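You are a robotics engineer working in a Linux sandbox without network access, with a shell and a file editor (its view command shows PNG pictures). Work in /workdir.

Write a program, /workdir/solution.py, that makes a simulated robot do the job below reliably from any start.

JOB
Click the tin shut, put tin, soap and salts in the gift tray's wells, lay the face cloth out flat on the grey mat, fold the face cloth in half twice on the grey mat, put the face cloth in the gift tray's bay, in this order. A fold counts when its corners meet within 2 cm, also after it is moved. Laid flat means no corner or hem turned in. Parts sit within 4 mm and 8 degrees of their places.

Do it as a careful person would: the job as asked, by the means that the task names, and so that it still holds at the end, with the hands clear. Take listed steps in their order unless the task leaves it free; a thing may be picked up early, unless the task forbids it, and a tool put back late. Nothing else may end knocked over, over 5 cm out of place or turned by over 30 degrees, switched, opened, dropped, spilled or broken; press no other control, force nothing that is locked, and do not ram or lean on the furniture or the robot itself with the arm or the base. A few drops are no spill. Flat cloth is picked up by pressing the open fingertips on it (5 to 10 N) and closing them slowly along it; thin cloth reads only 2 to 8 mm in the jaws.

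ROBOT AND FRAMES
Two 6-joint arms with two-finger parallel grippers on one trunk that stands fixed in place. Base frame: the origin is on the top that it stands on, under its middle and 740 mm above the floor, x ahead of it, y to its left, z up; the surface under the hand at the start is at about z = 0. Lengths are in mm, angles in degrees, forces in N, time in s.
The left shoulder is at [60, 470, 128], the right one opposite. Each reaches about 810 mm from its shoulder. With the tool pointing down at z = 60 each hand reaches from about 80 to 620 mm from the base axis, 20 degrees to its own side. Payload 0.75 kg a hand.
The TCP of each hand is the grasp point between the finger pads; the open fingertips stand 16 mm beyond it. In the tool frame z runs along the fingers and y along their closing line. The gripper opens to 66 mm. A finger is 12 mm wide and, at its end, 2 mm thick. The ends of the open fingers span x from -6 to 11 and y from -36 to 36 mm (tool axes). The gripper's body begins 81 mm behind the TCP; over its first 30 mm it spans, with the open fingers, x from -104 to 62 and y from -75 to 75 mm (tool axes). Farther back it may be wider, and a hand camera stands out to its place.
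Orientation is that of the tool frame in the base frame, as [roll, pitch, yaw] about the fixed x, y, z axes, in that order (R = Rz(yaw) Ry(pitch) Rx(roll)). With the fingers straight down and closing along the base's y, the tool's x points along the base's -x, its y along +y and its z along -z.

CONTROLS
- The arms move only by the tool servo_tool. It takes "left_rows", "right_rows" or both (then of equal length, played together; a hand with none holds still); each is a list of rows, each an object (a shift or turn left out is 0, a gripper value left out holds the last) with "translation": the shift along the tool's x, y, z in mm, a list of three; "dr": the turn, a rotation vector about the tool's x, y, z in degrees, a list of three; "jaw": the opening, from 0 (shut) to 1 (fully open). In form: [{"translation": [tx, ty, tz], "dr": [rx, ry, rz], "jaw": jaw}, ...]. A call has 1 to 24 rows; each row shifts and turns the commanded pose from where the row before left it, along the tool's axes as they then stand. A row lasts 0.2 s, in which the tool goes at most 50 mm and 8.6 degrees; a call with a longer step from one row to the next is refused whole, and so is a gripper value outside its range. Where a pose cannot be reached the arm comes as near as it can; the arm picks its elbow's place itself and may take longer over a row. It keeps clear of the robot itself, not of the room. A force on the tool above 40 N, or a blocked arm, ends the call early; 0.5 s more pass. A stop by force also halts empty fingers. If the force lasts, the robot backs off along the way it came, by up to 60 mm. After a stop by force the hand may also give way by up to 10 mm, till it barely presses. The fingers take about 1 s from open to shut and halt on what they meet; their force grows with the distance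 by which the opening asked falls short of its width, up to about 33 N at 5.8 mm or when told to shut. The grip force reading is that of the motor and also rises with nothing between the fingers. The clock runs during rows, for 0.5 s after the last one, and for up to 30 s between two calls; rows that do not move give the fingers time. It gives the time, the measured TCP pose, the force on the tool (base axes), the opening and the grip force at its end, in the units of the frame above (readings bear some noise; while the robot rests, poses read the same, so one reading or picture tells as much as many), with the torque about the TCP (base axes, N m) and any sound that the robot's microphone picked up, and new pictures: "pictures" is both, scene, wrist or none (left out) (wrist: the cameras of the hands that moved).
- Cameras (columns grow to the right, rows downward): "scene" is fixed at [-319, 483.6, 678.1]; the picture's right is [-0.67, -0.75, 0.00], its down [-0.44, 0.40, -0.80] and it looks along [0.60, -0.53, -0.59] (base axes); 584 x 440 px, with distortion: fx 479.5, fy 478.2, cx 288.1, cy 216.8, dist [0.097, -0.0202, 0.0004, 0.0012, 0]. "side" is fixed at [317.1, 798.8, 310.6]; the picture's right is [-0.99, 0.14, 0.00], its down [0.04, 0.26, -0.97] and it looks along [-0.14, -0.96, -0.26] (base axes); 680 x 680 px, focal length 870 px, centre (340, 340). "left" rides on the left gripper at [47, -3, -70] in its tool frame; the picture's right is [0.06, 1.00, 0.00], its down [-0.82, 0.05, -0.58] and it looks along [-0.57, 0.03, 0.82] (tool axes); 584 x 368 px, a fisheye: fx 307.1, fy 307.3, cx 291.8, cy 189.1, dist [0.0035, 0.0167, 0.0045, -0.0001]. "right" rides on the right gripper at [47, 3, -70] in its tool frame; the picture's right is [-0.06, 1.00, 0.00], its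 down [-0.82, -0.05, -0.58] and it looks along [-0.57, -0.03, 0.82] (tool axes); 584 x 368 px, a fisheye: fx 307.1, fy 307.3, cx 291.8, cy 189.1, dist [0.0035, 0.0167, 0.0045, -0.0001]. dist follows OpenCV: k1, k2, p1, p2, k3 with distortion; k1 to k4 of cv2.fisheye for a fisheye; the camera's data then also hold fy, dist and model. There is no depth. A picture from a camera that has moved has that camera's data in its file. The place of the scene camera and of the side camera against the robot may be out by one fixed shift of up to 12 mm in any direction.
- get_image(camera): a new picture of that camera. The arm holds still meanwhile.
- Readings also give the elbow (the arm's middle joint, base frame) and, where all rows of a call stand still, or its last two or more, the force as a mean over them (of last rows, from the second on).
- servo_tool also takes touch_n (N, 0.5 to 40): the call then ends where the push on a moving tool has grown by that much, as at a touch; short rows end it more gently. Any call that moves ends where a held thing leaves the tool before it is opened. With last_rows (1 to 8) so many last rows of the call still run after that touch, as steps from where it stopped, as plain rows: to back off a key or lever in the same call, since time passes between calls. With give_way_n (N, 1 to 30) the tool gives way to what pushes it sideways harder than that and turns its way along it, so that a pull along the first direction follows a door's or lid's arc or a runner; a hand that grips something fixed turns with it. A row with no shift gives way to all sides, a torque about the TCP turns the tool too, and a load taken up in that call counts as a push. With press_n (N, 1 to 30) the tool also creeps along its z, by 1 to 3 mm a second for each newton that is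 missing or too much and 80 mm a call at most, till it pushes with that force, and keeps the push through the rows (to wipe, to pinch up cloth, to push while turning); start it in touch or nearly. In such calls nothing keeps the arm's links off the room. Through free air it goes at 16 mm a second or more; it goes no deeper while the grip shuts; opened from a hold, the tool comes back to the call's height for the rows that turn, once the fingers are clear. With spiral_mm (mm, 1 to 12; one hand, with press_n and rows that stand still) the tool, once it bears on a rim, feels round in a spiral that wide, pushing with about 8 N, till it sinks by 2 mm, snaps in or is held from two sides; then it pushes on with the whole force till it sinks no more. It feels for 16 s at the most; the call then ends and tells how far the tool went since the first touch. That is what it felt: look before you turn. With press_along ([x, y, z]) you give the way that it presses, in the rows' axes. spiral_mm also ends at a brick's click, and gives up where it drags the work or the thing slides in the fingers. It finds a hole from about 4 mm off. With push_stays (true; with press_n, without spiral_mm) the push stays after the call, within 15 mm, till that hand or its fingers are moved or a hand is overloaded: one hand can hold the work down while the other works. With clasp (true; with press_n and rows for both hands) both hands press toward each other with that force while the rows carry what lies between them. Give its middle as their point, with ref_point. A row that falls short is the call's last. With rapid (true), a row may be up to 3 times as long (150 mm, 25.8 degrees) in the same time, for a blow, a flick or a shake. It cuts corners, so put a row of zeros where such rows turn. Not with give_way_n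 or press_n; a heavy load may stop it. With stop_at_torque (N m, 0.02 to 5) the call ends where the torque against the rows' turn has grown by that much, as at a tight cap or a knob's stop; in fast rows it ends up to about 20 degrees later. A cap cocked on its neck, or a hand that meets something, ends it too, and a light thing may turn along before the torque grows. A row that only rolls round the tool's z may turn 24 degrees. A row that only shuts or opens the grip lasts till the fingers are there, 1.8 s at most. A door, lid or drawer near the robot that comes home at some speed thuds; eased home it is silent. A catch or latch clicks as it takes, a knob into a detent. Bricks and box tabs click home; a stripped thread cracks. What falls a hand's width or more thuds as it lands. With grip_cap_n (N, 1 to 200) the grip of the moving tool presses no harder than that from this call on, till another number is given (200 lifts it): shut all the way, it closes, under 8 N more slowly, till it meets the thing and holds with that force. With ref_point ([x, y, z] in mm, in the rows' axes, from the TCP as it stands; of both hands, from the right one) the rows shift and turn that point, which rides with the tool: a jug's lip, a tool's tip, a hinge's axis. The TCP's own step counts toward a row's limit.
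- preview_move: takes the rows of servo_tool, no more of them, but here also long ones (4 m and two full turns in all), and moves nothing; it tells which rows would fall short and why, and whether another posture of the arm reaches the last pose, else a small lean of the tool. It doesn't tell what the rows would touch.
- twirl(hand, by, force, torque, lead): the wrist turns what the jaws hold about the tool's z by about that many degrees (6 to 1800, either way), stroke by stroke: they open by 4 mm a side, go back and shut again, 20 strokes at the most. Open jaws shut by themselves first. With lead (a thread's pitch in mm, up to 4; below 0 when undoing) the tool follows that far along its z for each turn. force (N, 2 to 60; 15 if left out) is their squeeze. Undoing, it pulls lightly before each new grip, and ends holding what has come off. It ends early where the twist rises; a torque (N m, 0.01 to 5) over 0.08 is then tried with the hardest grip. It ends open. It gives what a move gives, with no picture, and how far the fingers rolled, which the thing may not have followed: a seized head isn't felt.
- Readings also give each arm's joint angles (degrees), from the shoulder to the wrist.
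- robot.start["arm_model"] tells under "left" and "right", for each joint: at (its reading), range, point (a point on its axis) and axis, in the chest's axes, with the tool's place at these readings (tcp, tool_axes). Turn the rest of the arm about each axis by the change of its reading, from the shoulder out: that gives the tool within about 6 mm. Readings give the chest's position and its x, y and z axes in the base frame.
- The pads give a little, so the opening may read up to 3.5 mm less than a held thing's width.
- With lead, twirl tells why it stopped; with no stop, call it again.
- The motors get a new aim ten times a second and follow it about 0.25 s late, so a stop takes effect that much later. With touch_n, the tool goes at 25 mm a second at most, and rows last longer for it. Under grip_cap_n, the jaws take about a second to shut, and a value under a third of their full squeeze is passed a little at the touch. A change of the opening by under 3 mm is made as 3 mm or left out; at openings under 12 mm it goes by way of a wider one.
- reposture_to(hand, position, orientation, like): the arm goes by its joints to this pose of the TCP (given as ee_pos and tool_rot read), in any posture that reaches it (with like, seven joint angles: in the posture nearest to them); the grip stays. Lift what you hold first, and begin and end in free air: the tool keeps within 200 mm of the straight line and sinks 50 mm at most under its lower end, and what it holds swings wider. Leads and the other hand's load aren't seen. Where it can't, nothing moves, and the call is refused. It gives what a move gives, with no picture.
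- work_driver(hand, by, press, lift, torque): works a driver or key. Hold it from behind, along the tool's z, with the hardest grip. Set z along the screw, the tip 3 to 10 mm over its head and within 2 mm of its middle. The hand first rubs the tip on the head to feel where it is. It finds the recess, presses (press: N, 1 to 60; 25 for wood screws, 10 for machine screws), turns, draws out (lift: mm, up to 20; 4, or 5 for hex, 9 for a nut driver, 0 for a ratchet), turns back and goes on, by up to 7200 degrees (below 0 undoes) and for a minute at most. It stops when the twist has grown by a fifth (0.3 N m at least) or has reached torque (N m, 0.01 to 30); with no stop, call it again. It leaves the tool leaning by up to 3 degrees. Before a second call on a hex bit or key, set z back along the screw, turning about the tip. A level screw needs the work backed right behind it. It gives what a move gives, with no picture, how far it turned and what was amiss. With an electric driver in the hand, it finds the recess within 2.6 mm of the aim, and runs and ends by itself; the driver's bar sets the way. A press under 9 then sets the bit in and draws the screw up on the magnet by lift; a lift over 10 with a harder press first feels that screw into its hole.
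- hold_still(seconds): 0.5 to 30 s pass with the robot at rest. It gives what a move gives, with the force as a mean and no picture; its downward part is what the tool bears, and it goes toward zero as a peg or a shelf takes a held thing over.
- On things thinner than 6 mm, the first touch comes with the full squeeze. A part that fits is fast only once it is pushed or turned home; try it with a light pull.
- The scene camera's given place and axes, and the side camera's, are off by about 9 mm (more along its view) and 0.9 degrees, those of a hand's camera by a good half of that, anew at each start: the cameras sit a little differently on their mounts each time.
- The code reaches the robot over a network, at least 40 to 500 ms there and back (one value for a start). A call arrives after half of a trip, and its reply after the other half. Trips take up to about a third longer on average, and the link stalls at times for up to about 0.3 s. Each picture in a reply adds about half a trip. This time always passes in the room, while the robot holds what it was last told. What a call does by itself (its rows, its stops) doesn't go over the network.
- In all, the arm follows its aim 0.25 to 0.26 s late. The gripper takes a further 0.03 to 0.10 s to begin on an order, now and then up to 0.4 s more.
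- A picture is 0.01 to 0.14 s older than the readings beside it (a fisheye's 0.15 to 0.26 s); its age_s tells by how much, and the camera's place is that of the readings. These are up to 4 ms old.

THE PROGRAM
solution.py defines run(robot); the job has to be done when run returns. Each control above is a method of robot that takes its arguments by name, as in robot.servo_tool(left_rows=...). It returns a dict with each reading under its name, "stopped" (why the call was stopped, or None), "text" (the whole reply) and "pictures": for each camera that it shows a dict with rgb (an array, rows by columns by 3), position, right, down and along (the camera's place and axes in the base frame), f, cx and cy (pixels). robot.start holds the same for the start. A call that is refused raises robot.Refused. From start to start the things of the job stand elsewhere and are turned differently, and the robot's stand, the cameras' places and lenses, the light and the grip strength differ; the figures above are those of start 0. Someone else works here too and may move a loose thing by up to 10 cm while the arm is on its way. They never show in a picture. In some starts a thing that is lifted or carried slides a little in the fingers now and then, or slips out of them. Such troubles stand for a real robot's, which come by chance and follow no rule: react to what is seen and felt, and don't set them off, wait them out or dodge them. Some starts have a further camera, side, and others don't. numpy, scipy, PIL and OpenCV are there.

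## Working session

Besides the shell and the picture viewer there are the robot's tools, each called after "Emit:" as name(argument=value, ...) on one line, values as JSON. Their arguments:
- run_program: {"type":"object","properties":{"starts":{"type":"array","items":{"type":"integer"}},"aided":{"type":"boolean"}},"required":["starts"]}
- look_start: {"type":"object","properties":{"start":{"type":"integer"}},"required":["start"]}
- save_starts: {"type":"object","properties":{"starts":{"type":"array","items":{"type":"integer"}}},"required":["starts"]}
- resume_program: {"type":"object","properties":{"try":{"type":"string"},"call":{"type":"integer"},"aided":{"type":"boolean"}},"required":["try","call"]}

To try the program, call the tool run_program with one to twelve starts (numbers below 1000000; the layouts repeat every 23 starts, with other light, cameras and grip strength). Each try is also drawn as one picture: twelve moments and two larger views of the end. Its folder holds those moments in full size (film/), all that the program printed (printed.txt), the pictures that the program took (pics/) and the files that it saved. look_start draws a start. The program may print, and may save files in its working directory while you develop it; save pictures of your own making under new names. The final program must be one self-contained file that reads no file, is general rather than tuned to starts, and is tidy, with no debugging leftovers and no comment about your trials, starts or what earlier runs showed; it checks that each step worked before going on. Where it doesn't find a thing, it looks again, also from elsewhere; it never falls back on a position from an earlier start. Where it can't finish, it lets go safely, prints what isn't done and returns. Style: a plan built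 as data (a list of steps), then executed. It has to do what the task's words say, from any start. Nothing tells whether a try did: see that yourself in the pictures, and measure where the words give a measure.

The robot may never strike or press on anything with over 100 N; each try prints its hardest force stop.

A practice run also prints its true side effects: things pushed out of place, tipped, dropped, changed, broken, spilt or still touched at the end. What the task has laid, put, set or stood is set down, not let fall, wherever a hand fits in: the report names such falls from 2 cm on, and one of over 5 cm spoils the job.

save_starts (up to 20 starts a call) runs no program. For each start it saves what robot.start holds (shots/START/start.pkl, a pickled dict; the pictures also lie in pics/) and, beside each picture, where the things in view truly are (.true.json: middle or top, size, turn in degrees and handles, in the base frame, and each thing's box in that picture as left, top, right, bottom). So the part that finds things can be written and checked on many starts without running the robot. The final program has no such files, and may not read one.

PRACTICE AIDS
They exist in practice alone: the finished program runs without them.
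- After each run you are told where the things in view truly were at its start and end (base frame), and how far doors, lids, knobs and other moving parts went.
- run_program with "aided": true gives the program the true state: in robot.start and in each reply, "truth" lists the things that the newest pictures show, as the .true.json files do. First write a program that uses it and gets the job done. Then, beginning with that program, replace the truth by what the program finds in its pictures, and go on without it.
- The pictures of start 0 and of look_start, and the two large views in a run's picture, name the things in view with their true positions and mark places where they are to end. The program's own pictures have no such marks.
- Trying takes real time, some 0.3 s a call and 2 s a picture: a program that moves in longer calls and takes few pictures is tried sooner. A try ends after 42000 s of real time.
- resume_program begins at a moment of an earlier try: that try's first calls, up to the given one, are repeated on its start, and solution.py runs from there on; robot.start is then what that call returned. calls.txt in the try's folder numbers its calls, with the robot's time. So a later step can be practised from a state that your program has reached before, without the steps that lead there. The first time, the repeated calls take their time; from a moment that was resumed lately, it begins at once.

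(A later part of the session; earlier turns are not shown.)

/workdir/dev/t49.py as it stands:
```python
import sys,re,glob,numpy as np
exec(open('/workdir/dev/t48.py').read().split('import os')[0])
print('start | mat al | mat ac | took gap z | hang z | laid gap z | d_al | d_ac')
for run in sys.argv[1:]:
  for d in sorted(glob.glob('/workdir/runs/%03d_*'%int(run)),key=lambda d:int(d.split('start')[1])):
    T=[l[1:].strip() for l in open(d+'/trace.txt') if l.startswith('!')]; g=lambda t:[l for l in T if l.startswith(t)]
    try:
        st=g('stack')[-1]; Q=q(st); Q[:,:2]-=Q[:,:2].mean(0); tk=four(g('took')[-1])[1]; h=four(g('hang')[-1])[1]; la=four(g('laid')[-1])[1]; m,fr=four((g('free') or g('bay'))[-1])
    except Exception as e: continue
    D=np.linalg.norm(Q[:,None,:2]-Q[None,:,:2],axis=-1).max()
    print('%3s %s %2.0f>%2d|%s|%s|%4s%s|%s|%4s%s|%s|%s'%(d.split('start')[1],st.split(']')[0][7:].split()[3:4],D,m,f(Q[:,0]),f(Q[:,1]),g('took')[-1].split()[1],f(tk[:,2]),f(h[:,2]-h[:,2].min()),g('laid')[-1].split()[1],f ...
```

```bash
cd /workdir; cp -r src tmp/src_071; T=free python3 dev/t48.py 71; python3 dev/t49.py 71; grep -l could runs/071_*/trace.txt; wc -l src/*.py
```

```text
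start variant         | fold1 R(s,x) L(s,x) | max c0-c1 | c2-c3 | mov-lie  z0 || bay max ...
278                 |  5   6   3  -5 || 16: -16   4 |  3   4 |  2   2 z23 || 17: -11   6 |  5  -1 |  9   4 z30
279                 | 10   9   6 -11 || 13: -13   2 |  6   7 | -4   2 z21 || 16: -10   4 | 13  -3 |  4  -4 z30
284                 |  9   8   4 -11 || 14: -11   6 |  7  10 | -5   2 z22 || 14: -13   0 |  8   5 | -2  -4 z29
286                 | 13  10   7 -13 || 15: -12   2 | 10  12 | -2  -2 z25 || 18:  -8   2 | 16  -1 |  4  -8 z33
287                 | 14  10   6 -16 || 17: -10   5 |  8  15 |  0   5 z22 || 12: -10   0 | 10   5 |  2  -6 z29
290                 |  9   7   6  -8 || 14: -11   8 |  7   6 | -5  -2 z23 || 17: -11   1 |  9   5 | -3  -9 z31
291                 | 10   7   5 -12 || 14: -13   6 |  7  10 | -3  -2 z24 || 15:  -8   5 | 10  -4 |  0  -8 z32
292                 |  5   4   3  -6 || 13: -13   0 |  3   5 |  1   4 z21 || 17: -14   2 |  8   4 |  6   0 z31
295                 | 11  11   7  -8 || 17: -14   6 |  6   6 |  0  10 z25 || 15: -14   6 | 11  -3 |  2   2 z33
300                 | 13  11   9 -14 || 17:  -7   7 | 11  14 | -1  -0 z24 || 19:  -4   7 | 18   5 |  4  -7 z28
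304                 | 10   6   8 -10 || 14: -13   4 |  6   8 | -4   2 z23 || 18:  -8   5 |  8 -11 |  2  -7 z30
305                 |  9   4   9 -10 || 13: -11  -1 |  9   9 | -1  -1 z23 || 19:  -9  -3 | 13  -1 |  7  -9 z35
start | mat al | mat ac | took gap z | hang z | laid gap z | d_al | d_ac
278 ['-94.'] 16>17| -7   9   1  -3|  2  -2   2  -2|13.1 49  25  18  13| 34  10   4   0|11.0 63  35  32  28|  6   1  -3  -4|  2   0  -4   0
279 ['-89.'] 13>16| -8   5   5  -1|  2   0   2  -4|14.8 47  31  18   9| 38  23   5   0|11.6 62  47  29  24|  5   2   0  -7| -2  -4  -2   8
284 ['-91.'] 14>14| -8   4   6  -0|  4  -2   4  -6|11.2 47  46  34  11| 37  35  23   0|10.4 61  59  45  24|  0   2  -0  -2| -6   0   0   5
286 ['-92.'] 16>18| -7   5   6  -4|  0  -2   7  -5|14.4 49  24  17  11| 38  13   5   0|13.3 65  41  32  28|  5   1   0  -6| -3  -3  -4   9
287 ['-90.'] 17>12| -5   5   4  -4|  5   0   5 -10|14.4 37  40  27   3| 32  34  22   0| 9.2 54  55  43  23|  1   1   0  -2| -8  -3   0  10
290 ['-90.'] 14>17| -8   3   6  -1|  2  -5   4  -2|15.4 48  32  28  13| 37  20  15   0|13.4 62  48  43  20|  1   1   0  -2| -6  -0   3   4
291 ['-93.'] 14>15| -8   5   5  -1|  2  -4   6  -4|10.1 48  39  31  21| 27  18   9   0| 8.8 62  58  45  36|  4  -1   0  -4| -2  -2  -4  10
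292 ['-94.'] 13>17| -6   7   1  -3|  2   2   1  -4|13.1 48  28  16  12| 36  16   3   0|12.0 63  44  31  28|  2   3  -0  -4| -1  -3   1   2
295 ['-93.'] 17>15| -7   7   3  -3|  8   2  -2  -9|10.5 34  36  33   6| 27  29  26   0| 8.8 46  48  45  19|  1   1   1  -4| -4  -4  -1   9
300 ['-92.'] 18>19| -4   2   6  -5|  3  -4   7  -7|13.2 42  35  26  14| 28  21  12   0|11.8 56  49  41  28|  4   2   1  -6| -3  -3  -1   8
304 ['-91.'] 14>18| -9   4   5  -1|  2  -0   4  -6|14.0 47  41  23  12| 36  28  10   0| 9.1 62  57  32  27|  6   1  -2  -4| -4  -6  -6  14
305 ['83.'] 13>19| -6   5   5  -4| -1   0   5  -4|11.5 50  33  18   8| 41  25   9   0| 8.8 64  51  32  23|  5   3  -2  -6| -5  -3  -1   9
   291 src/a_base.py
    86 src/b_rig.py
   229 src/c_edges.py
   250 src/d_world.py
   181 src/e_cloth_view.py
   148 src/f_parts_view.py
   380 src/g_packer.py
   293 src/h_hands.py
   315 src/i_folder.py
    59 src/z_plan.py
  2232 total
```

```bash
cd /workdir; cat dev/final.sh; cat src/a_base.py src/b_rig.py src/z_plan.py
```

```text
#!/bin/bash
# the self-contained program: no DEBUG lines, no wrapper
cd /workdir
cat src/[a-z]_*.py | grep -v '# DEBUG$' | sed 's/print("! /print("/' > solution.py
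python3 -c "import ast;ast.parse(open('solution.py').read())" && wc -l solution.py && grep -n 'print(' solution.py
"""Pack the gift tray: shut the tin, fill the wells, then lay out, fold and pack the face cloth.

Both arms are first calibrated on the tray and the mat, as their own cameras see them. The left hand
handles the small parts. The cloth is rubbed flat, folded by turning its hems over, and carried by its
four corners.
"""

import copy
import math
from collections import namedtuple
from functools import partial
from itertools import islice, product

import cv2
import numpy as np
from scipy import ndimage
from scipy.optimize import least_squares
from scipy.spatial.transform import Rotation


class Trouble(Exception):
    """A step that could not be done."""


# ---------------------------------------------------------------- geometry

def turn(vector):
    """Rotation matrix of a rotation vector in degrees."""
    return cv2.Rodrigues(np.radians(np.asarray(vector, float)))[0]


def turn_of(matrix):
    return np.degrees(Rotation.from_matrix(matrix).as_rotvec())


def frame(position, rotation=None):
    matrix = np.eye(4)
    matrix[:3, 3] = position
    if rotation is not None:
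        matrix[:3, :3] = rotation
    return matrix


def flat_frame(x, y, yaw, z=0.0):
    return frame([x, y, z], turn([0, 0, yaw]))


def nudge(step):
    """The frame of a shift and a rotation vector, six numbers."""
    return frame(step[:3], turn(step[3:]))


def inverse(matrix):
    return frame(-matrix[:3, :3].T @ matrix[:3, 3], matrix[:3, :3].T)


def carry(matrix, points):
    return np.asarray(points, float) @ matrix[:3, :3].T + matrix[:3, 3]


def raised(points, z):
    points = np.asarray(points, float)[..., :2]
    return np.concatenate([points, np.full(points.shape[:-1] + (1,), float(z))], -1)


def norm(vector):
    return np.linalg.norm(vector, axis=-1)


def unit(vector):
    vector = np.asarray(vector, float)
    return vector / (norm(vector)[..., None] + 1e-12)


def bearing(vector):
    return math.degrees(math.atan2(vector[1], vector[0]))


def heading(angle):
    return np.array([math.cos(math.radians(angle)), math.sin(math.radians(angle))])


def across(vector):
    """The vector turned left by a right angle."""
    vector = np.asarray(vector, float)
    return np.stack([-vector[..., 1], vector[..., 0]], -1)


def wrap(angle, period=360.0):
    return (angle + period / 2) % period - period / 2


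def distance_to_leg(point, start, end):
    way = end - start
    return norm(start + way * np.clip((point - start) @ way / (way @ way + 1e-9), 0, 1) - point)


def outside_box(points, centre, size):
    """How far points lie outside a box; below 0 inside it."""
    return (np.abs(points[..., :2] - np.asarray(centre)) - np.asarray(size) / 2).max(-1)


# ---------------------------------------------------------------- cameras

class Camera:
    """A picture with its lens; `place` takes camera axes to the base frame."""

    def __init__(self, picture):
        axes = np.array([picture["right"], picture["down"], picture["along"]], float).T
        self.rgb = np.asarray(picture["rgb"])
        self.place = frame(picture["position"], Rotation.from_matrix(axes).as_matrix())
        self.focal = np.array([picture["f"], picture.get("fy", picture["f"])], float)
        self.centre = np.array([picture["cx"], picture["cy"]], float)
        self.dist = np.array(picture.get("dist", np.zeros(5)), float)
        self.fisheye = picture.get("model") == "fisheye"

    def _stretch(self, angle):
        k, square = self.dist, angle * angle
        return 1 + square * (k[0] + square * (k[1] + square * (k[2] + square * k[3])))

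    def project(self, local):
        """Pixels of points given in camera axes."""
        if self.fisheye:
            radius = np.hypot(local[..., 0], local[..., 1]) + 1e-9
            angle = np.arctan2(radius, local[..., 2])
            flat = local[..., :2] * (angle * self._stretch(angle) / radius)[..., None]
        else:
            k, depth = self.dist, np.maximum(local[..., 2], 1e-3)
            x, y = local[..., 0] / depth, local[..., 1] / depth
            square = np.minimum(x * x + y * y, 2.0)
            gain = 1 + square * (k[0] + square * (k[1] + square * k[4]))
            flat = np.stack([x * gain + 2 * k[2] * x * y + k[3] * (square + 2 * x * x),
                             y * gain + k[2] * (square + 2 * y * y) + 2 * k[3] * x * y], -1)
        return flat * self.focal + self.centre

    def pixels(self, points):
        return self.project(carry(inverse(self.place), points))

    def rays(self, pixels):
        """Unit rays of pixels, in camera axes."""
        pixels = np.asarray(pixels, float)
        flat = (pixels - self.centre) / self.focal
        if self.fisheye:
            radius = norm(flat) + 1e-9
            angle = radius
            for _ in range(8):
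                angle = radius / self._stretch(angle)
            return np.concatenate([flat * (np.sin(angle) / radius)[..., None], np.cos(angle)[..., None]], -1)
        rays = raised(flat, 1)
        for _ in range(6):
            rays[..., :2] += (pixels - self.project(rays)) / self.focal
        return unit(rays)

    def on_plane(self, pixels, z):
        """Where the pixels' rays meet the level plane at height z."""
        rays = self.rays(pixels) @ self.place[:3, :3].T
        return self.place[:3, 3] + rays * ((z - self.place[2, 3]) / np.minimum(rays[..., 2], -1e-3))[..., None]


# ---------------------------------------------------------------- arms

DOWN = np.diag([-1.0, 1.0, -1.0])
TIP = np.array([3.5, 0.0, 15.5])
FULL_GAP = 66.0
JOINTS = [0, 1, 3, 4, 5, 6]
JOINT_LAG = np.array([0.1, 0.52, 0.35, 0.07, 0.1, 0.06])


def stance(point, z, yaw, lean=(0.0, 0.0)):
    """A hand's pose: the point between the fingertips, the way its camera faces, and
    the level vector (degrees) by which the fingers point away from straight down."""
    return np.array([point[0], point[1], z, yaw, lean[0], lean[1]], float)


def tool_frame(pose):
    rotation = turn([pose[5], -pose[4], 0]) @ turn([0, 0, pose[3]]) @ DOWN
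    return frame(pose[:3] - rotation @ TIP, rotation)


def stance_of(tool, near):
    """The pose of a tool frame, with the equivalent of its yaw that is nearest to `near`."""
    fingers = tool[:3, 2]
    lean = unit(fingers[:2]) * math.degrees(math.atan2(norm(fingers[:2]), -fingers[2]))
    upright = turn([lean[1], -lean[0], 0]).T @ tool[:3, :3]
    tip = carry(tool, TIP)
    return stance(tip, tip[2], near + wrap(bearing(-upright[:, 0]) - near), lean)


def swung(pose, lean):
    """The pose with the fingers swung about their tips by a further lean."""
    rotation = turn([lean[1], -lean[0], 0]) @ tool_frame(pose)[:3, :3]
    return stance_of(frame(pose[:3] - rotation @ TIP, rotation), pose[3])


def shifted(pose, shift=(0.0, 0.0), up=0.0):
    return pose + np.array([shift[0], shift[1], up, 0, 0, 0])


class Arm:
    """One arm's kinematics, its readings and the joint offsets found by calibration."""

    def __init__(self, side, start):
        model = start["arm_model"][side]
        chest = frame(start["chest position"], np.array(start["chest axes"], float).T)
        self.side = side
        self.zero = np.array(model["at"], float)[JOINTS]
        self.limits = np.array(model["range"], float)[JOINTS]
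        self.points = carry(chest, np.array(model["point"])[JOINTS])
        self.axes = unit(np.array(model["axis"], float)[JOINTS]) @ chest[:3, :3].T
        self.home = chest @ frame(model["tcp"], Rotation.from_matrix(np.array(model["tool_axes"]).T).as_matrix())
        self.base = self.points[0, :2]
        self.span = norm(self.points[2] - self.points[1]) + norm(self.points[4] - self.points[2])
        self.hand_length = norm(self.home[:3, 3] - self.points[4])
        self.offsets = np.zeros(6)
        self.update(start)
        self.given_mount = inverse(self.read) @ Camera(start["pictures"][side]).place
        self.mount = self.given_mount
        self.goal = self.pose()
        self.aimed, self.drift = self.joints, np.zeros(6)

    def update(self, reply):
        side = self.side
        rotation = Rotation.from_euler("xyz", reply[side + "_tool_rot"], degrees=True).as_matrix()
        self.read = frame(reply[side + "_ee_pos"], rotation)
        self.joints = np.array(reply[side + "_joint angles"], float)[JOINTS]
        self.force = np.array(reply[side + "_ft_force"], float)
        self.gap = float(reply[side + "_finger_gap"])
        self.grip = float(reply[side + "_grasp_force"])

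    def chain(self, joints):
        """The tool's frame and each joint's axis and point at these joint angles."""
        moved, axes, points = np.eye(4), [], []
        for axis, point, angle in zip(self.axes, self.points, joints - self.zero):
            axes.append(moved[:3, :3] @ axis)
            points.append(carry(moved, point))
            rotation = turn(axis * angle)
            moved = moved @ frame(point - rotation @ point, rotation)
        return moved @ self.home, np.array(axes), np.array(points)

    def tool(self, joints):
        return self.chain(joints)[0]

    def solve(self, target, joints):
        """Joint angles for a tool frame, starting from `joints`, and the miss in mm."""
        for _ in range(40):
            now, axes, points = self.chain(joints)
            miss = np.r_[target[:3, 3] - now[:3, 3], 200 * np.radians(turn_of(target[:3, :3] @ now[:3, :3].T))]
            if norm(miss) < 0.02:
                break
            slope = np.r_[np.cross(axes, now[:3, 3] - points).T, 200 * axes.T]
            step = np.degrees(np.linalg.solve(slope.T @ slope + 25 * np.eye(6), slope.T @ miss))
            joints = np.clip(joints + step * min(1.0, 20 / np.abs(step).max()), *self.limits.T)
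        return joints, norm(miss)

    def correction(self, joints, offsets=None):
        """Takes a frame on the hand from where it is read to where it truly is."""
        offsets = self.offsets if offsets is None else offsets
        return self.tool(joints + offsets) @ inverse(self.tool(joints))

    def true_tool(self):
        return self.correction(self.joints) @ self.read

    def outward(self, point):
        """Bearing of a point from the arm's base."""
        return bearing(np.asarray(point[:2]) - self.base)

    def facing(self, point, yaw, period=360.0):
        """The equivalent of `yaw` that turns the wrist least at that point."""
        ahead = self.outward(point)
        return ahead + wrap(yaw - ahead, period)

    def pose(self):
        tool = self.true_tool()
        return stance_of(tool, self.outward(carry(tool, TIP)))

    def posture(self, pose):
        """Joint angles for a pose, elbow up and wrist unflipped, and the miss in mm."""
        joints = self.zero.copy()
        swing = self.outward(pose) - self.outward(self.home[:3, 3])
        joints[0] += swing * self.axes[0, 2]
        joints[5] += (pose[3] - swing - bearing(-self.home[:3, 0])) * self.axes[5, 2]
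        return self.solve(tool_frame(pose), np.clip(joints, *self.limits.T))

    def reaches(self, pose):
        """Whether the pose is within reach, with room at the joints' ends."""
        wrist = carry(tool_frame(pose), [0, 0, -self.hand_length])
        if norm(wrist - self.points[1]) > self.span - 12 or abs(pose[3] - self.outward(pose)) > 175:
            return False
        joints, miss = self.posture(pose)
        room = np.minimum(joints - self.limits[:, 0], self.limits[:, 1] - joints)
        return bool(miss < 0.5 and room.min() > 6 and joints[4] > 12)


# ---------------------------------------------------------------- motion

class Rig:
    """Both arms, moved along paths of true poses."""

    def __init__(self, robot):
        self.robot = robot
        self.left, self.right = Arm("left", robot.start), Arm("right", robot.start)
        self.reply = robot.start
        self.snaps = 0

    def call(self, name, **arguments):
        self.reply = getattr(self.robot, name)(**arguments)
        for arm in (self.left, self.right):
            arm.update(self.reply)
        self.snaps += any("snap" in line or "click" in line
                          for line in self.reply["text"].splitlines() if line.startswith("heard"))
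        return self.reply

    def move(self, paths, speed=160.0, rest=1, jaw=None, **options):
        """Play `paths` (arm: list of poses, of equal length) together; True if not stopped."""
        tracks = {arm: [] for arm in paths}
        last = {arm: arm.goal for arm in paths}
        for poses in zip(*paths.values()):
            steps = [pose - last[arm] for arm, pose in zip(paths, poses)]
            count = max(1, *(math.ceil(max(norm(step[:3]) / (0.2 * speed), norm(step[3:]) / 7.0) - 1e-6)
                             for step in steps))
            for arm, step in zip(paths, steps):
                tracks[arm] += [last[arm] + step * (k + 1) / count for k in range(count)]
                last[arm] = tracks[arm][-1]
        return self.play({arm: track + track[-1:] * rest for arm, track in tracks.items()}, jaw, **options)

    def go(self, arm, *poses, **options):
        return self.move({arm: poses}, **options)

    def lower(self, arm, pose, heights, **options):
        """Come down on a pose by steps; each step mends what the joints' friction left of the last."""
        return all(self.go(arm, shifted(pose, up=height), speed=60, **options) for height in heights)

    def stay(self, arms, count=1, jaw=None, **options):
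        """Rows that stand still: to work the jaws, to press, or for a picture."""
        return self.play({arm: [None] * count for arm in arms}, jaw, **options)

    def play(self, tracks, jaw=None, pictures=None, **options):
        length = len(next(iter(tracks.values())))
        for first in range(0, length, 24):
            arguments = dict(options)
            if pictures and first + 24 >= length:
                arguments["pictures"] = pictures
            for arm, track in tracks.items():
                gaps = jaw.get(arm) if isinstance(jaw, dict) else jaw
                gaps = list(gaps) if np.ndim(gaps) else [gaps]
                gaps = (gaps + gaps[-1:] * length)[first:first + 24]
                arguments[arm.side + "_rows"] = self.rows(arm, track[first:first + 24], gaps)
            reply = self.call("servo_tool", **arguments)
            stopped = reply["stopped"] or ("out of reach" in reply["text"]
                                           and any(norm((arm.pose() - arm.goal)[:3]) > 15 for arm in tracks))
            if stopped or "press_n" in options:
                for arm in tracks:
                    arm.goal = arm.pose()
            if stopped:
                return False
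        return True

    @staticmethod
    def rows(arm, track, gaps):
        """Rows that take the arm through true poses (None stands still), leading each joint by its lag."""
        joints, _ = arm.solve(arm.read, arm.joints)
        joints = joints - 0.4 * np.clip(joints - arm.aimed, -0.2, 0.2)
        rows, command = [], arm.tool(joints + arm.drift * JOINT_LAG)
        for pose, gap in zip(track, gaps):
            shift = spin = np.zeros(3)
            if pose is not None:
                wanted = arm.solve(tool_frame(pose), joints + arm.offsets)[0] - arm.offsets
                arm.drift = np.clip(arm.drift + (wanted - joints) / 0.12, -1, 1)
                joints, arm.aimed, arm.goal = wanted, wanted, pose
                step = inverse(command) @ arm.tool(joints + arm.drift * JOINT_LAG)
                shift, spin = (part * min(1.0, most / (norm(part) + 1e-9))
                               for part, most in ((step[:3, 3], 49.5), (turn_of(step[:3, :3]), 8.5)))
                command = command @ nudge(np.r_[shift, spin])
            rows.append({"translation": shift.tolist(), "dr": spin.tolist()})
            if gap is not None:
                rows[-1]["jaw"] = float(np.clip(gap / FULL_GAP, 0, 1))
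        return rows


# ---------------------------------------------------------------- the plan

Step = namedtuple("Step", "name action mend", defaults=[None])
MOST_MENDS = 4


def plan(world):
    """The steps in their order. After a trouble, a step's `mend` tells which action to go on from."""
    packer = Packer(world)
    folder = Folder(world, packer)
    return [
        Step("find the gift tray and the grey mat", world.survey),
        Step("click the tin shut", packer.shut_tin),
        Step("put the tin in its well", partial(packer.fill_well, SHUT_TIN)),
        Step("put the soap in its well", partial(packer.fill_well, SOAP)),
        Step("put the salts in their well", partial(packer.fill_well, SALTS)),
        Step("make room on the mat", folder.make_room),
        Step("lay the face cloth out flat", folder.lay_flat, folder.next_action),
        Step("fold the face cloth in half", folder.fold_once, folder.next_action),
        Step("fold the face cloth in half again", folder.fold_twice, folder.next_action),
        Step("put the face cloth in the bay", folder.pack, folder.next_action),
        Step("have the gift tray where it stood", folder.put_tray_back),
        Step("have the face cloth still folded", folder.inspect),
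    ]


def clear_hands(world):
    """Set down whatever is held, let go, and take both hands up and away."""
    rig = world.rig
    for arm in world.arms:
        if arm.gap > 2 and arm.grip > 2:
            rig.go(arm, shifted(arm.goal, up=min(8 - arm.goal[2], 0)), touch_n=12)
            rig.stay([arm], 3, jaw=min(arm.gap + 30, FULL_GAP))
        if arm.goal[2] < 90:
            rig.go(arm, world.within_reach(arm, shifted(arm.goal, up=95 - arm.goal[2])), speed=100)
    for arm in world.arms[::-1]:
        world.travel(arm, world.rest_pose(arm))


def run(robot):
    world = World(Rig(robot))
    steps = plan(world)
    index, mends, troubled = 0, 0, False
    while index < len(steps):
        try:
            if troubled:
                index = [step.action for step in steps].index(steps[index].mend())
            steps[index].action()
            index, troubled = index + 1, False
        except (Trouble, robot.Refused) as trouble:
            print("! could not " + steps[index].name + ":", trouble)
            clear_hands(world)
            mends, troubled = mends + 1, True
            if steps[index].mend is None or mends > MOST_MENDS:
                print("! not done:", "; ".join(step.name for step in steps[index:]))
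                return
    clear_hands(world)
```

```bash
cd /workdir; cat src/h_hands.py
```

```text
# ---------------------------------------------------------------- cloth moves

class Hem:
    """One hand's part in a fold. It takes the hem `inset` from a corner, one finger beyond the hem, and turns it
    over till that corner lies `bias` off the lying one. Both come with their neighbours along their hems."""

    DEPTH, GAP, DRAG, RISE, LEAN, OPEN = 46.0, 60.0, 25.0, 85.0, 45, 40.0
    FLAP, EDGE, SKIM = {1: (0.2, 53.0), 2: (0.15, 39.0)}, {1: 3.0, 2: 15.0}, 3.0

    def __init__(self, arm, corners, lying, inset, layers, bias=(0.0, 0.0), twist=0.0, length=CLOTH_SIDE):
        self.arm, self.inset, self.layers, self.bias, self.length = arm, inset, layers, bias, length
        self.corner, self.along = corners[0], unit(corners[1] - corners[0])
        self.lying, self.lying_along = lying[0], unit(lying[1] - lying[0])
        self.side = np.sign(across(self.along) @ (self.lying - self.corner))
        self.way = across(self.along) * self.side
        self.twist = twist + wrap(bearing(self.lying_along) - bearing(self.along))
        self.tilt = self.end_tilt = self.lean = 0.0
        self.taut = None

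    def upright(self):
        point = self.corner + self.along * self.inset + self.way * (self.DEPTH - self.GAP / 2)
        yaw = bearing(self.along if self.layers == 1 else -self.along)
        return stance(point, 0, self.arm.facing(point, yaw), self.along * self.tilt)

    def grip(self, height=0.0):
        """The pose for the pinch, leaning so that one finger meets the cloth as the other meets the mat."""
        back = -self.along * height * math.tan(math.radians(self.tilt))
        return swung(shifted(self.upright(), back, height), self.way * (2 + 2.5 * self.layers))

    def drawn(self, draw):
        return shifted(self.upright(), -self.way * draw, LAYER * self.layers + 6)

    def follow(self, corner):
        """Take the lying corner where it is seen. A strip that one hand draws has swung about that hand."""
        if self.layers > 1:
            swing = (self.lying - corner) @ self.along / ((corner - self.taut[:2]) @ self.way)
            self.twist += self.side * math.degrees(swing)
        self.lying = corner

    def end(self):
        """Where to let go. The flap in the jaws grows with what the taut cloth lacks of its length."""
        flap = np.polyval(self.FLAP[self.layers], self.length - (self.lying - self.taut[:2]) @ self.way)
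        along = heading(bearing(self.along) + self.twist)
        point = self.lying + self.bias + along * self.inset - across(along) * self.side * flap
        height = LAYER * (self.layers + 1) + self.OPEN / 2 * math.sin(math.radians(self.lean))
        return stance(point, height, self.taut[3] + self.twist, along * self.end_tilt)

    def arc(self, tenths):
        """Poses along the way over. At the top the fingers keep out of the camera's line to the lying corner;
        then they come to lean so that the flap falls forward."""
        end, aside = self.end(), -self.along * (4 + self.end_tilt / 2) * (self.layers > 1)
        return [swung(self.taut + (end - self.taut) * (1 - math.cos(angle)) / 2
                      + np.r_[0, 0, self.RISE, 0, aside] * math.sin(angle),
                      -self.way * self.lean * np.clip(angle - math.pi / 2, 0, 1))
                for angle in np.multiply(tenths, math.pi / 10)]

    def release(self):
        """The poses by which the open fingers draw out from under the flap."""
        end = self.arc([10])[0]
        out = end - np.r_[50 * tool_frame(end)[:3, 2], 0, 0, 0]
        return [out, swung(shifted(out, up=30), self.way * self.lean)]

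    def wipe(self):
        """The poses by which shut fingertips sweep over the flap, just above it, to push out what stands in a ridge."""
        along, end = heading(bearing(self.along) + self.twist), self.end()
        point = self.lying + self.bias + along * 25
        return [np.r_[point - across(along) * self.side * back, 2 * LAYER * self.layers + up, end[3:]]
                for back, up in ((85, 35), (85, self.SKIM + 5), (80, self.SKIM), (10, self.SKIM), (10, 40))]

    def trial(self, changes):
        other = copy.copy(self)
        vars(other).update(changes)
        return other

    def first_poses(self, draw):
        return [shifted(self.drawn(draw), up=35), self.drawn(draw), self.grip(), self.grip(60)]

    def last_poses(self):
        return self.release() + self.arc((10, 9, 8, 6, 4, 2)) + self.wipe()[::3] * (self.layers > 1)

    def after(self, draw):
        """The hem as it should be after that draw."""
        return self.trial({"taut": self.drawn(draw), "lying": self.lying - self.way * (draw + self.DRAG)})


class Hands:
    """The ways of looking at, sliding, pinching and laying cloth."""

    VIEWS = ((470, 150, -20), (520, -150, -20), (520, 90, -20), (540, -90, -20), (540, 0, -20))
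    STARTS = [{"tilt": tilt} for tilt in sorted(range(-36, 37, 4), key=abs)]
    ENDS = [{"lean": lean, "end_tilt": tilt}
            for lean in range(Hem.LEAN, -1, -5) for tilt in sorted(range(-24, 25, 4), key=abs)]

    def __init__(self, world):
        self.world, self.rig = world, world.rig
        self.left, self.right = world.arms

    def glance(self, arm, point, distance, twist, tilt, height):
        """The cloth in two pictures from one pose, the fingers open and shut, each filling in the other."""
        self.world.park(self.left if arm is self.right else self.right)
        camera = self.world.look(arm, point, distance, twist, tilt, 25)
        if camera is None:
            return None
        self.rig.stay([arm], 6, jaw=0, pictures="wrist")
        shut = self.world.camera(arm)
        darker = cv2.GaussianBlur(brightness(camera.rgb) - brightness(shut.rgb), (0, 0), 1.5) > 30
        hidden = ndimage.binary_dilation(ndimage.binary_opening(darker, iterations=2), iterations=4)
        shut.rgb = np.where(hidden[..., None], camera.rgb, shut.rgb)
        return ClothView(shut, height)

    def view(self, arm, point, height=CLOTH_HEIGHT, scale=1.0):
        """The most complete view that can be had of the cloth near a point; None if it does not show."""
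        best = None
        for distance, twist, tilt in self.VIEWS:
            view = self.glance(arm, point, distance * scale, twist, tilt, height)
            if view is None or view.area < 3000:
                if best is None and view is not None:
                    return None
                continue
            print("   view", view.middle, "area %.2f" % (view.area / CLOTH_SIDE ** 2), "open %.2f" % view.open.mean())  # DEBUG
            best = view if best is None or view.open.mean() > best.open.mean() else best
            if view.whole:
                break
            point = view.middle
        return best

    def fits(self, arm, pose, room=20):
        return self.world.headroom(pose) > 0.3 * room and self.world.can_stand(arm, pose, room)

    def leaned(self, arm, pose, axis=None, most=45):
        """The pose with the least added lean that suits the arm, along `axis` if given; None if there is none."""
        ways = [heading(arm.outward(pose) + more) for more in (0, 45, -45, 90, -90, 135, -135, 180)]
        for lean in range(0, most + 1, 3):
            for way in (ways if axis is None else [axis, -axis])[:None if lean else 1]:
                candidate = pose + np.r_[0, 0, 0, 0, way * lean]
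                if self.fits(arm, candidate):
                    return candidate
        return None

    def reach(self, arm, pose, axis=None):
        found = self.leaned(arm, pose, axis)
        if found is None:
            print("! unreachable", arm.side, pose)  # DEBUG
            raise Trouble("the face cloth is out of the " + arm.side + " hand's reach")
        return found

    def come_down(self, poses, gap, height):
        """Bring the fingertips from above to `height` over their poses."""
        if len(poses) == 1:
            self.world.park(self.left if self.right in poses else self.right)
        return all(self.world.travel(arm, self.reach(arm, shifted(pose, up=60)), jaw=gap, rest=0)
                   for arm, pose in sorted(poses.items(), key=lambda item: item[0] is self.left)) and all(
            self.rig.move({arm: [shifted(pose, up=up)] for arm, pose in poses.items()}, speed=70, rest=0)
            for up in (height + 8, height))

    def rise(self, arms, jaw=None):
        self.rig.move({arm: [self.leaned(arm, shifted(arm.goal, up=50)) if self.fits(arm, arm.goal)
                             else shifted(arm.goal, up=50)] for arm in arms}, speed=120, rest=0, jaw=jaw)

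    def slide(self, strokes, force=4.0, height=9):
        """Press shut fingertips on the cloth and draw it along; `strokes` gives each arm's line of points."""
        for apart in (8, 16, 24, 32):
            paths = {}
            for arm, points in strokes.items():
                side = 1 if arm is self.right else -1
                poses = [stance(point, 0, 90 * side, (-6, apart * side)) if len(strokes) > 1
                         else stance(point, 0, arm.outward(np.mean(points, 0))) for point in points]
                paths[arm] = np.array([self.reach(arm, pose) for pose in poses])
            if len(paths) == 1 or min(room_between(*poses) for poses in zip(*paths.values())) > 15:
                break
        else:
            raise Trouble("the hands have no room side by side")
        if self.come_down({arm: path[0] for arm, path in paths.items()}, 0, height):
            run = np.r_[0, np.cumsum(np.max([norm(np.diff(path[:, :2], axis=0)) for path in paths.values()], 0) + 1)]
            marks = np.r_[np.linspace(0, run[-1], int(np.clip(run[-1] / 18, 3, 16)) + 1)[1:], run[-1]]
            self.rig.play({arm: [None] * 7 + [shifted(np.array([np.interp(mark, run, values) for values in path.T]),
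                                                      up=height) for mark in marks]
                           for arm, path in paths.items()}, press_n=force)
        self.rise(strokes)

    def pinch(self, grips, height, force, gap):
        """Press the open fingertips down from `height` over their poses and close them slowly."""
        down = np.mean([-tool_frame(pose)[2, :3] for pose in grips.values()], 0)
        if all(self.rig.move({arm: [shifted(pose, up=up)] for arm, pose in grips.items()}, speed=70, rest=0)
               for up in (height + 9, height)):
            for still in (7, 3, 3):
                if self.rig.stay(grips, still + 4, press_n=force, press_along=unit(down).tolist(),
                                 jaw={arm: min(arm.gap, gap) * np.r_[np.ones(still), 2 / 3, 1 / 3, 0] for arm in grips}):
                    break
        if not self.holds(grips):
            raise Trouble("the face cloth was not caught")

    def holds(self, arms):
        return all(2.5 < arm.gap < 30 and arm.grip > 2 for arm in arms)

    def carry(self, paths, speed, **options):
        arrived = self.rig.move(paths, speed=speed, **options)
        if not self.holds(paths):
            raise Trouble("the face cloth slipped from the fingers")
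        if not arrived:
            raise Trouble("the hand was held up on its way with the face cloth")

    def suit(self, hems, options, poses):
        """Give each hem one of the earliest options whose poses suit its arm and keep the hands apart."""
        fitting = []
        for hem in hems:
            trials = ((rank, option, poses(hem.trial(option))) for rank, option in enumerate(options))
            fitting.append(list(islice((trial for trial in trials if all(self.fits(hem.arm, pose) for pose in trial[2])), 6)))
        for choice in sorted(product(*fitting), key=lambda choice: sum(rank ** 2 for rank, _, _ in choice)):
            if len(hems) == 1 or min(map(room_between, choice[0][2], choice[1][2])) > 35:
                for hem, (_, option, _) in zip(hems, choice):
                    vars(hem).update(option)
                return True
        return False

    def lay_out_moves(self, hems, draw):
        """Tilt the hands as little, and lean them at the end as far, as may be; the draw, cut short if need be."""
        for draw in np.r_[np.arange(draw, 10, -12), 10]:
            if (self.suit(hems, self.STARTS, lambda hem: hem.first_poses(draw))
                    and self.suit(hems, self.ENDS, lambda hem: hem.after(draw).last_poses())):
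                return draw
        raise Trouble("there is no room to fold the face cloth")

    def close_view(self, arm, height):
        """The cloth in the newest picture, from close by; what is dark beyond and between the fingertips is shadow."""
        camera = self.world.camera(arm)
        tips = camera.pixels(carry(arm.true_tool(), TIP + np.outer([-1, 1], [0, arm.gap / 2, 0])))
        rows, columns = np.indices(camera.rgb.shape[:2])
        between = np.abs(columns - tips[:, 0].mean()) < np.ptp(tips[:, 0]) / 2 - 15
        return ClothView(camera, height, between | (rows < tips[:, 1].min() - 20))

    def sight_corner(self, hem, corner, legs):
        found = self.close_view(hem.arm, Hem.EDGE[hem.layers]).corner_near(corner, legs)
        print("!  corner", None if found is None else (found - corner).round(1))  # DEBUG
        return found

    def aim(self, hems):
        """From the top of the arc, see where the lying corners are; a cloth that has swung round lands askew."""
        seen = [self.sight_corner(hem, hem.lying, (hem.lying_along * 90, -hem.way * 70)) for hem in hems]
        if all(corner is not None for corner in seen):
            swing = (seen[0] - hems[0].lying - seen[-1] + hems[-1].lying) @ hems[0].way
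            for hem in hems:
                hem.bias = hem.bias - hems[0].along * 0.36 * np.clip(swing, -14, 14)
        for hem, corner in zip(hems, seen):
            if corner is not None:
                hem.follow(corner)
        if not all(self.fits(hem.arm, pose, 8) for hem in hems for pose in hem.last_poses()):
            self.suit(hems, self.ENDS, Hem.last_poses)
            print("!  resuit", [(h.lean, h.end_tilt) for h in hems])  # DEBUG

    def turn_over(self, hems, draw):
        """Pinch the hems, draw the cloth taut, carry them over onto the lying corners and let the flaps fall."""
        rig, arms, thickness = self.rig, [hem.arm for hem in hems], LAYER * hems[0].layers
        draw = self.lay_out_moves(hems, draw)
        print("!  plan", round(draw), [(h.tilt, h.lean, h.end_tilt) for h in hems], uv(self, hems[0].way, hems[0].lying))  # DEBUG
        if self.left not in arms:
            self.world.park(self.left)
        for hem in hems[::-1]:
            self.world.travel(hem.arm, hem.grip(60), jaw=Hem.GAP, rest=0)
        rig.move({hem.arm: [hem.grip(45)] for hem in hems}, speed=70, rest=2, pictures="wrist")
        for hem in hems:
            hem.corner = self.sight_corner(hem, hem.corner, (hem.along * 90, hem.way * 60))
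            if hem.corner is None:
                raise Trouble("the face cloth is not where it was")
        self.pinch({hem.arm: hem.grip() for hem in hems}, thickness + 3, 6, Hem.GAP)
        print("!  took", [arm.gap for arm in arms], [(hem.arm.pose() - hem.grip())[:3].round() for hem in hems], uv(self, hems[0].way, hems[0].lying))  # DEBUG
        closer = (hems[-1].grip() - hems[0].grip() - arms[-1].pose() + arms[0].pose())[:2] @ hems[0].along
        for hem in hems:
            hem.inset += closer / 2
        self.carry({hem.arm: [hem.drawn(3), hem.drawn(draw)] for hem in hems}, 70)
        for hem in hems:
            hem.taut = np.r_[hem.arm.pose()[:3], hem.arm.goal[3:]]
            hem.lying = hem.lying - hem.way * (draw + Hem.DRAG)
        print("!  taut", [hem.taut[:3].round(1) for hem in hems], uv(self, hems[0].way, hems[0].lying))  # DEBUG
        self.carry({hem.arm: hem.arc(range(1, 6)) for hem in hems}, 90, rest=2, pictures="wrist")
        self.aim(hems)
        print("!  apex", ["%.1f" % (hem.length - (hem.lying - hem.taut[:2]) @ hem.way) for hem in hems], uv(self, hems[0].way, hems[0].lying))  # DEBUG
        self.carry({hem.arm: hem.arc(range(6, 10)) for hem in hems}, 80, rest=0)
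        self.carry({hem.arm: hem.arc([10]) for hem in hems}, 60)
        print("!  down", [(arm.pose() - arm.goal)[:3].round() for arm in arms], uv(self, hems[0].way, hems[0].lying))  # DEBUG
        rig.stay(arms, 3, jaw=Hem.OPEN)
        print("!  open", uv(self, hems[0].way, hems[0].lying))  # DEBUG
        rig.move({hem.arm: hem.release() for hem in hems}, speed=70, rest=2, pictures="wrist")
        print("!  done", uv(self, hems[0].way, hems[0].lying), tell(self, hems[0].way))  # DEBUG

    def wipe(self, hem):
        poses = hem.wipe()
        self.rig.go(hem.arm, *poses[:2], speed=80, jaw=0)
        self.rig.go(hem.arm, *poses[2:4], speed=50)
        self.rig.go(hem.arm, poses[4], speed=80, rest=4, jaw=FULL_GAP, pictures="wrist")
        print("!  wiped", uv(self, hem.way, hem.lying), tell(self, hem.way))  # DEBUG
```

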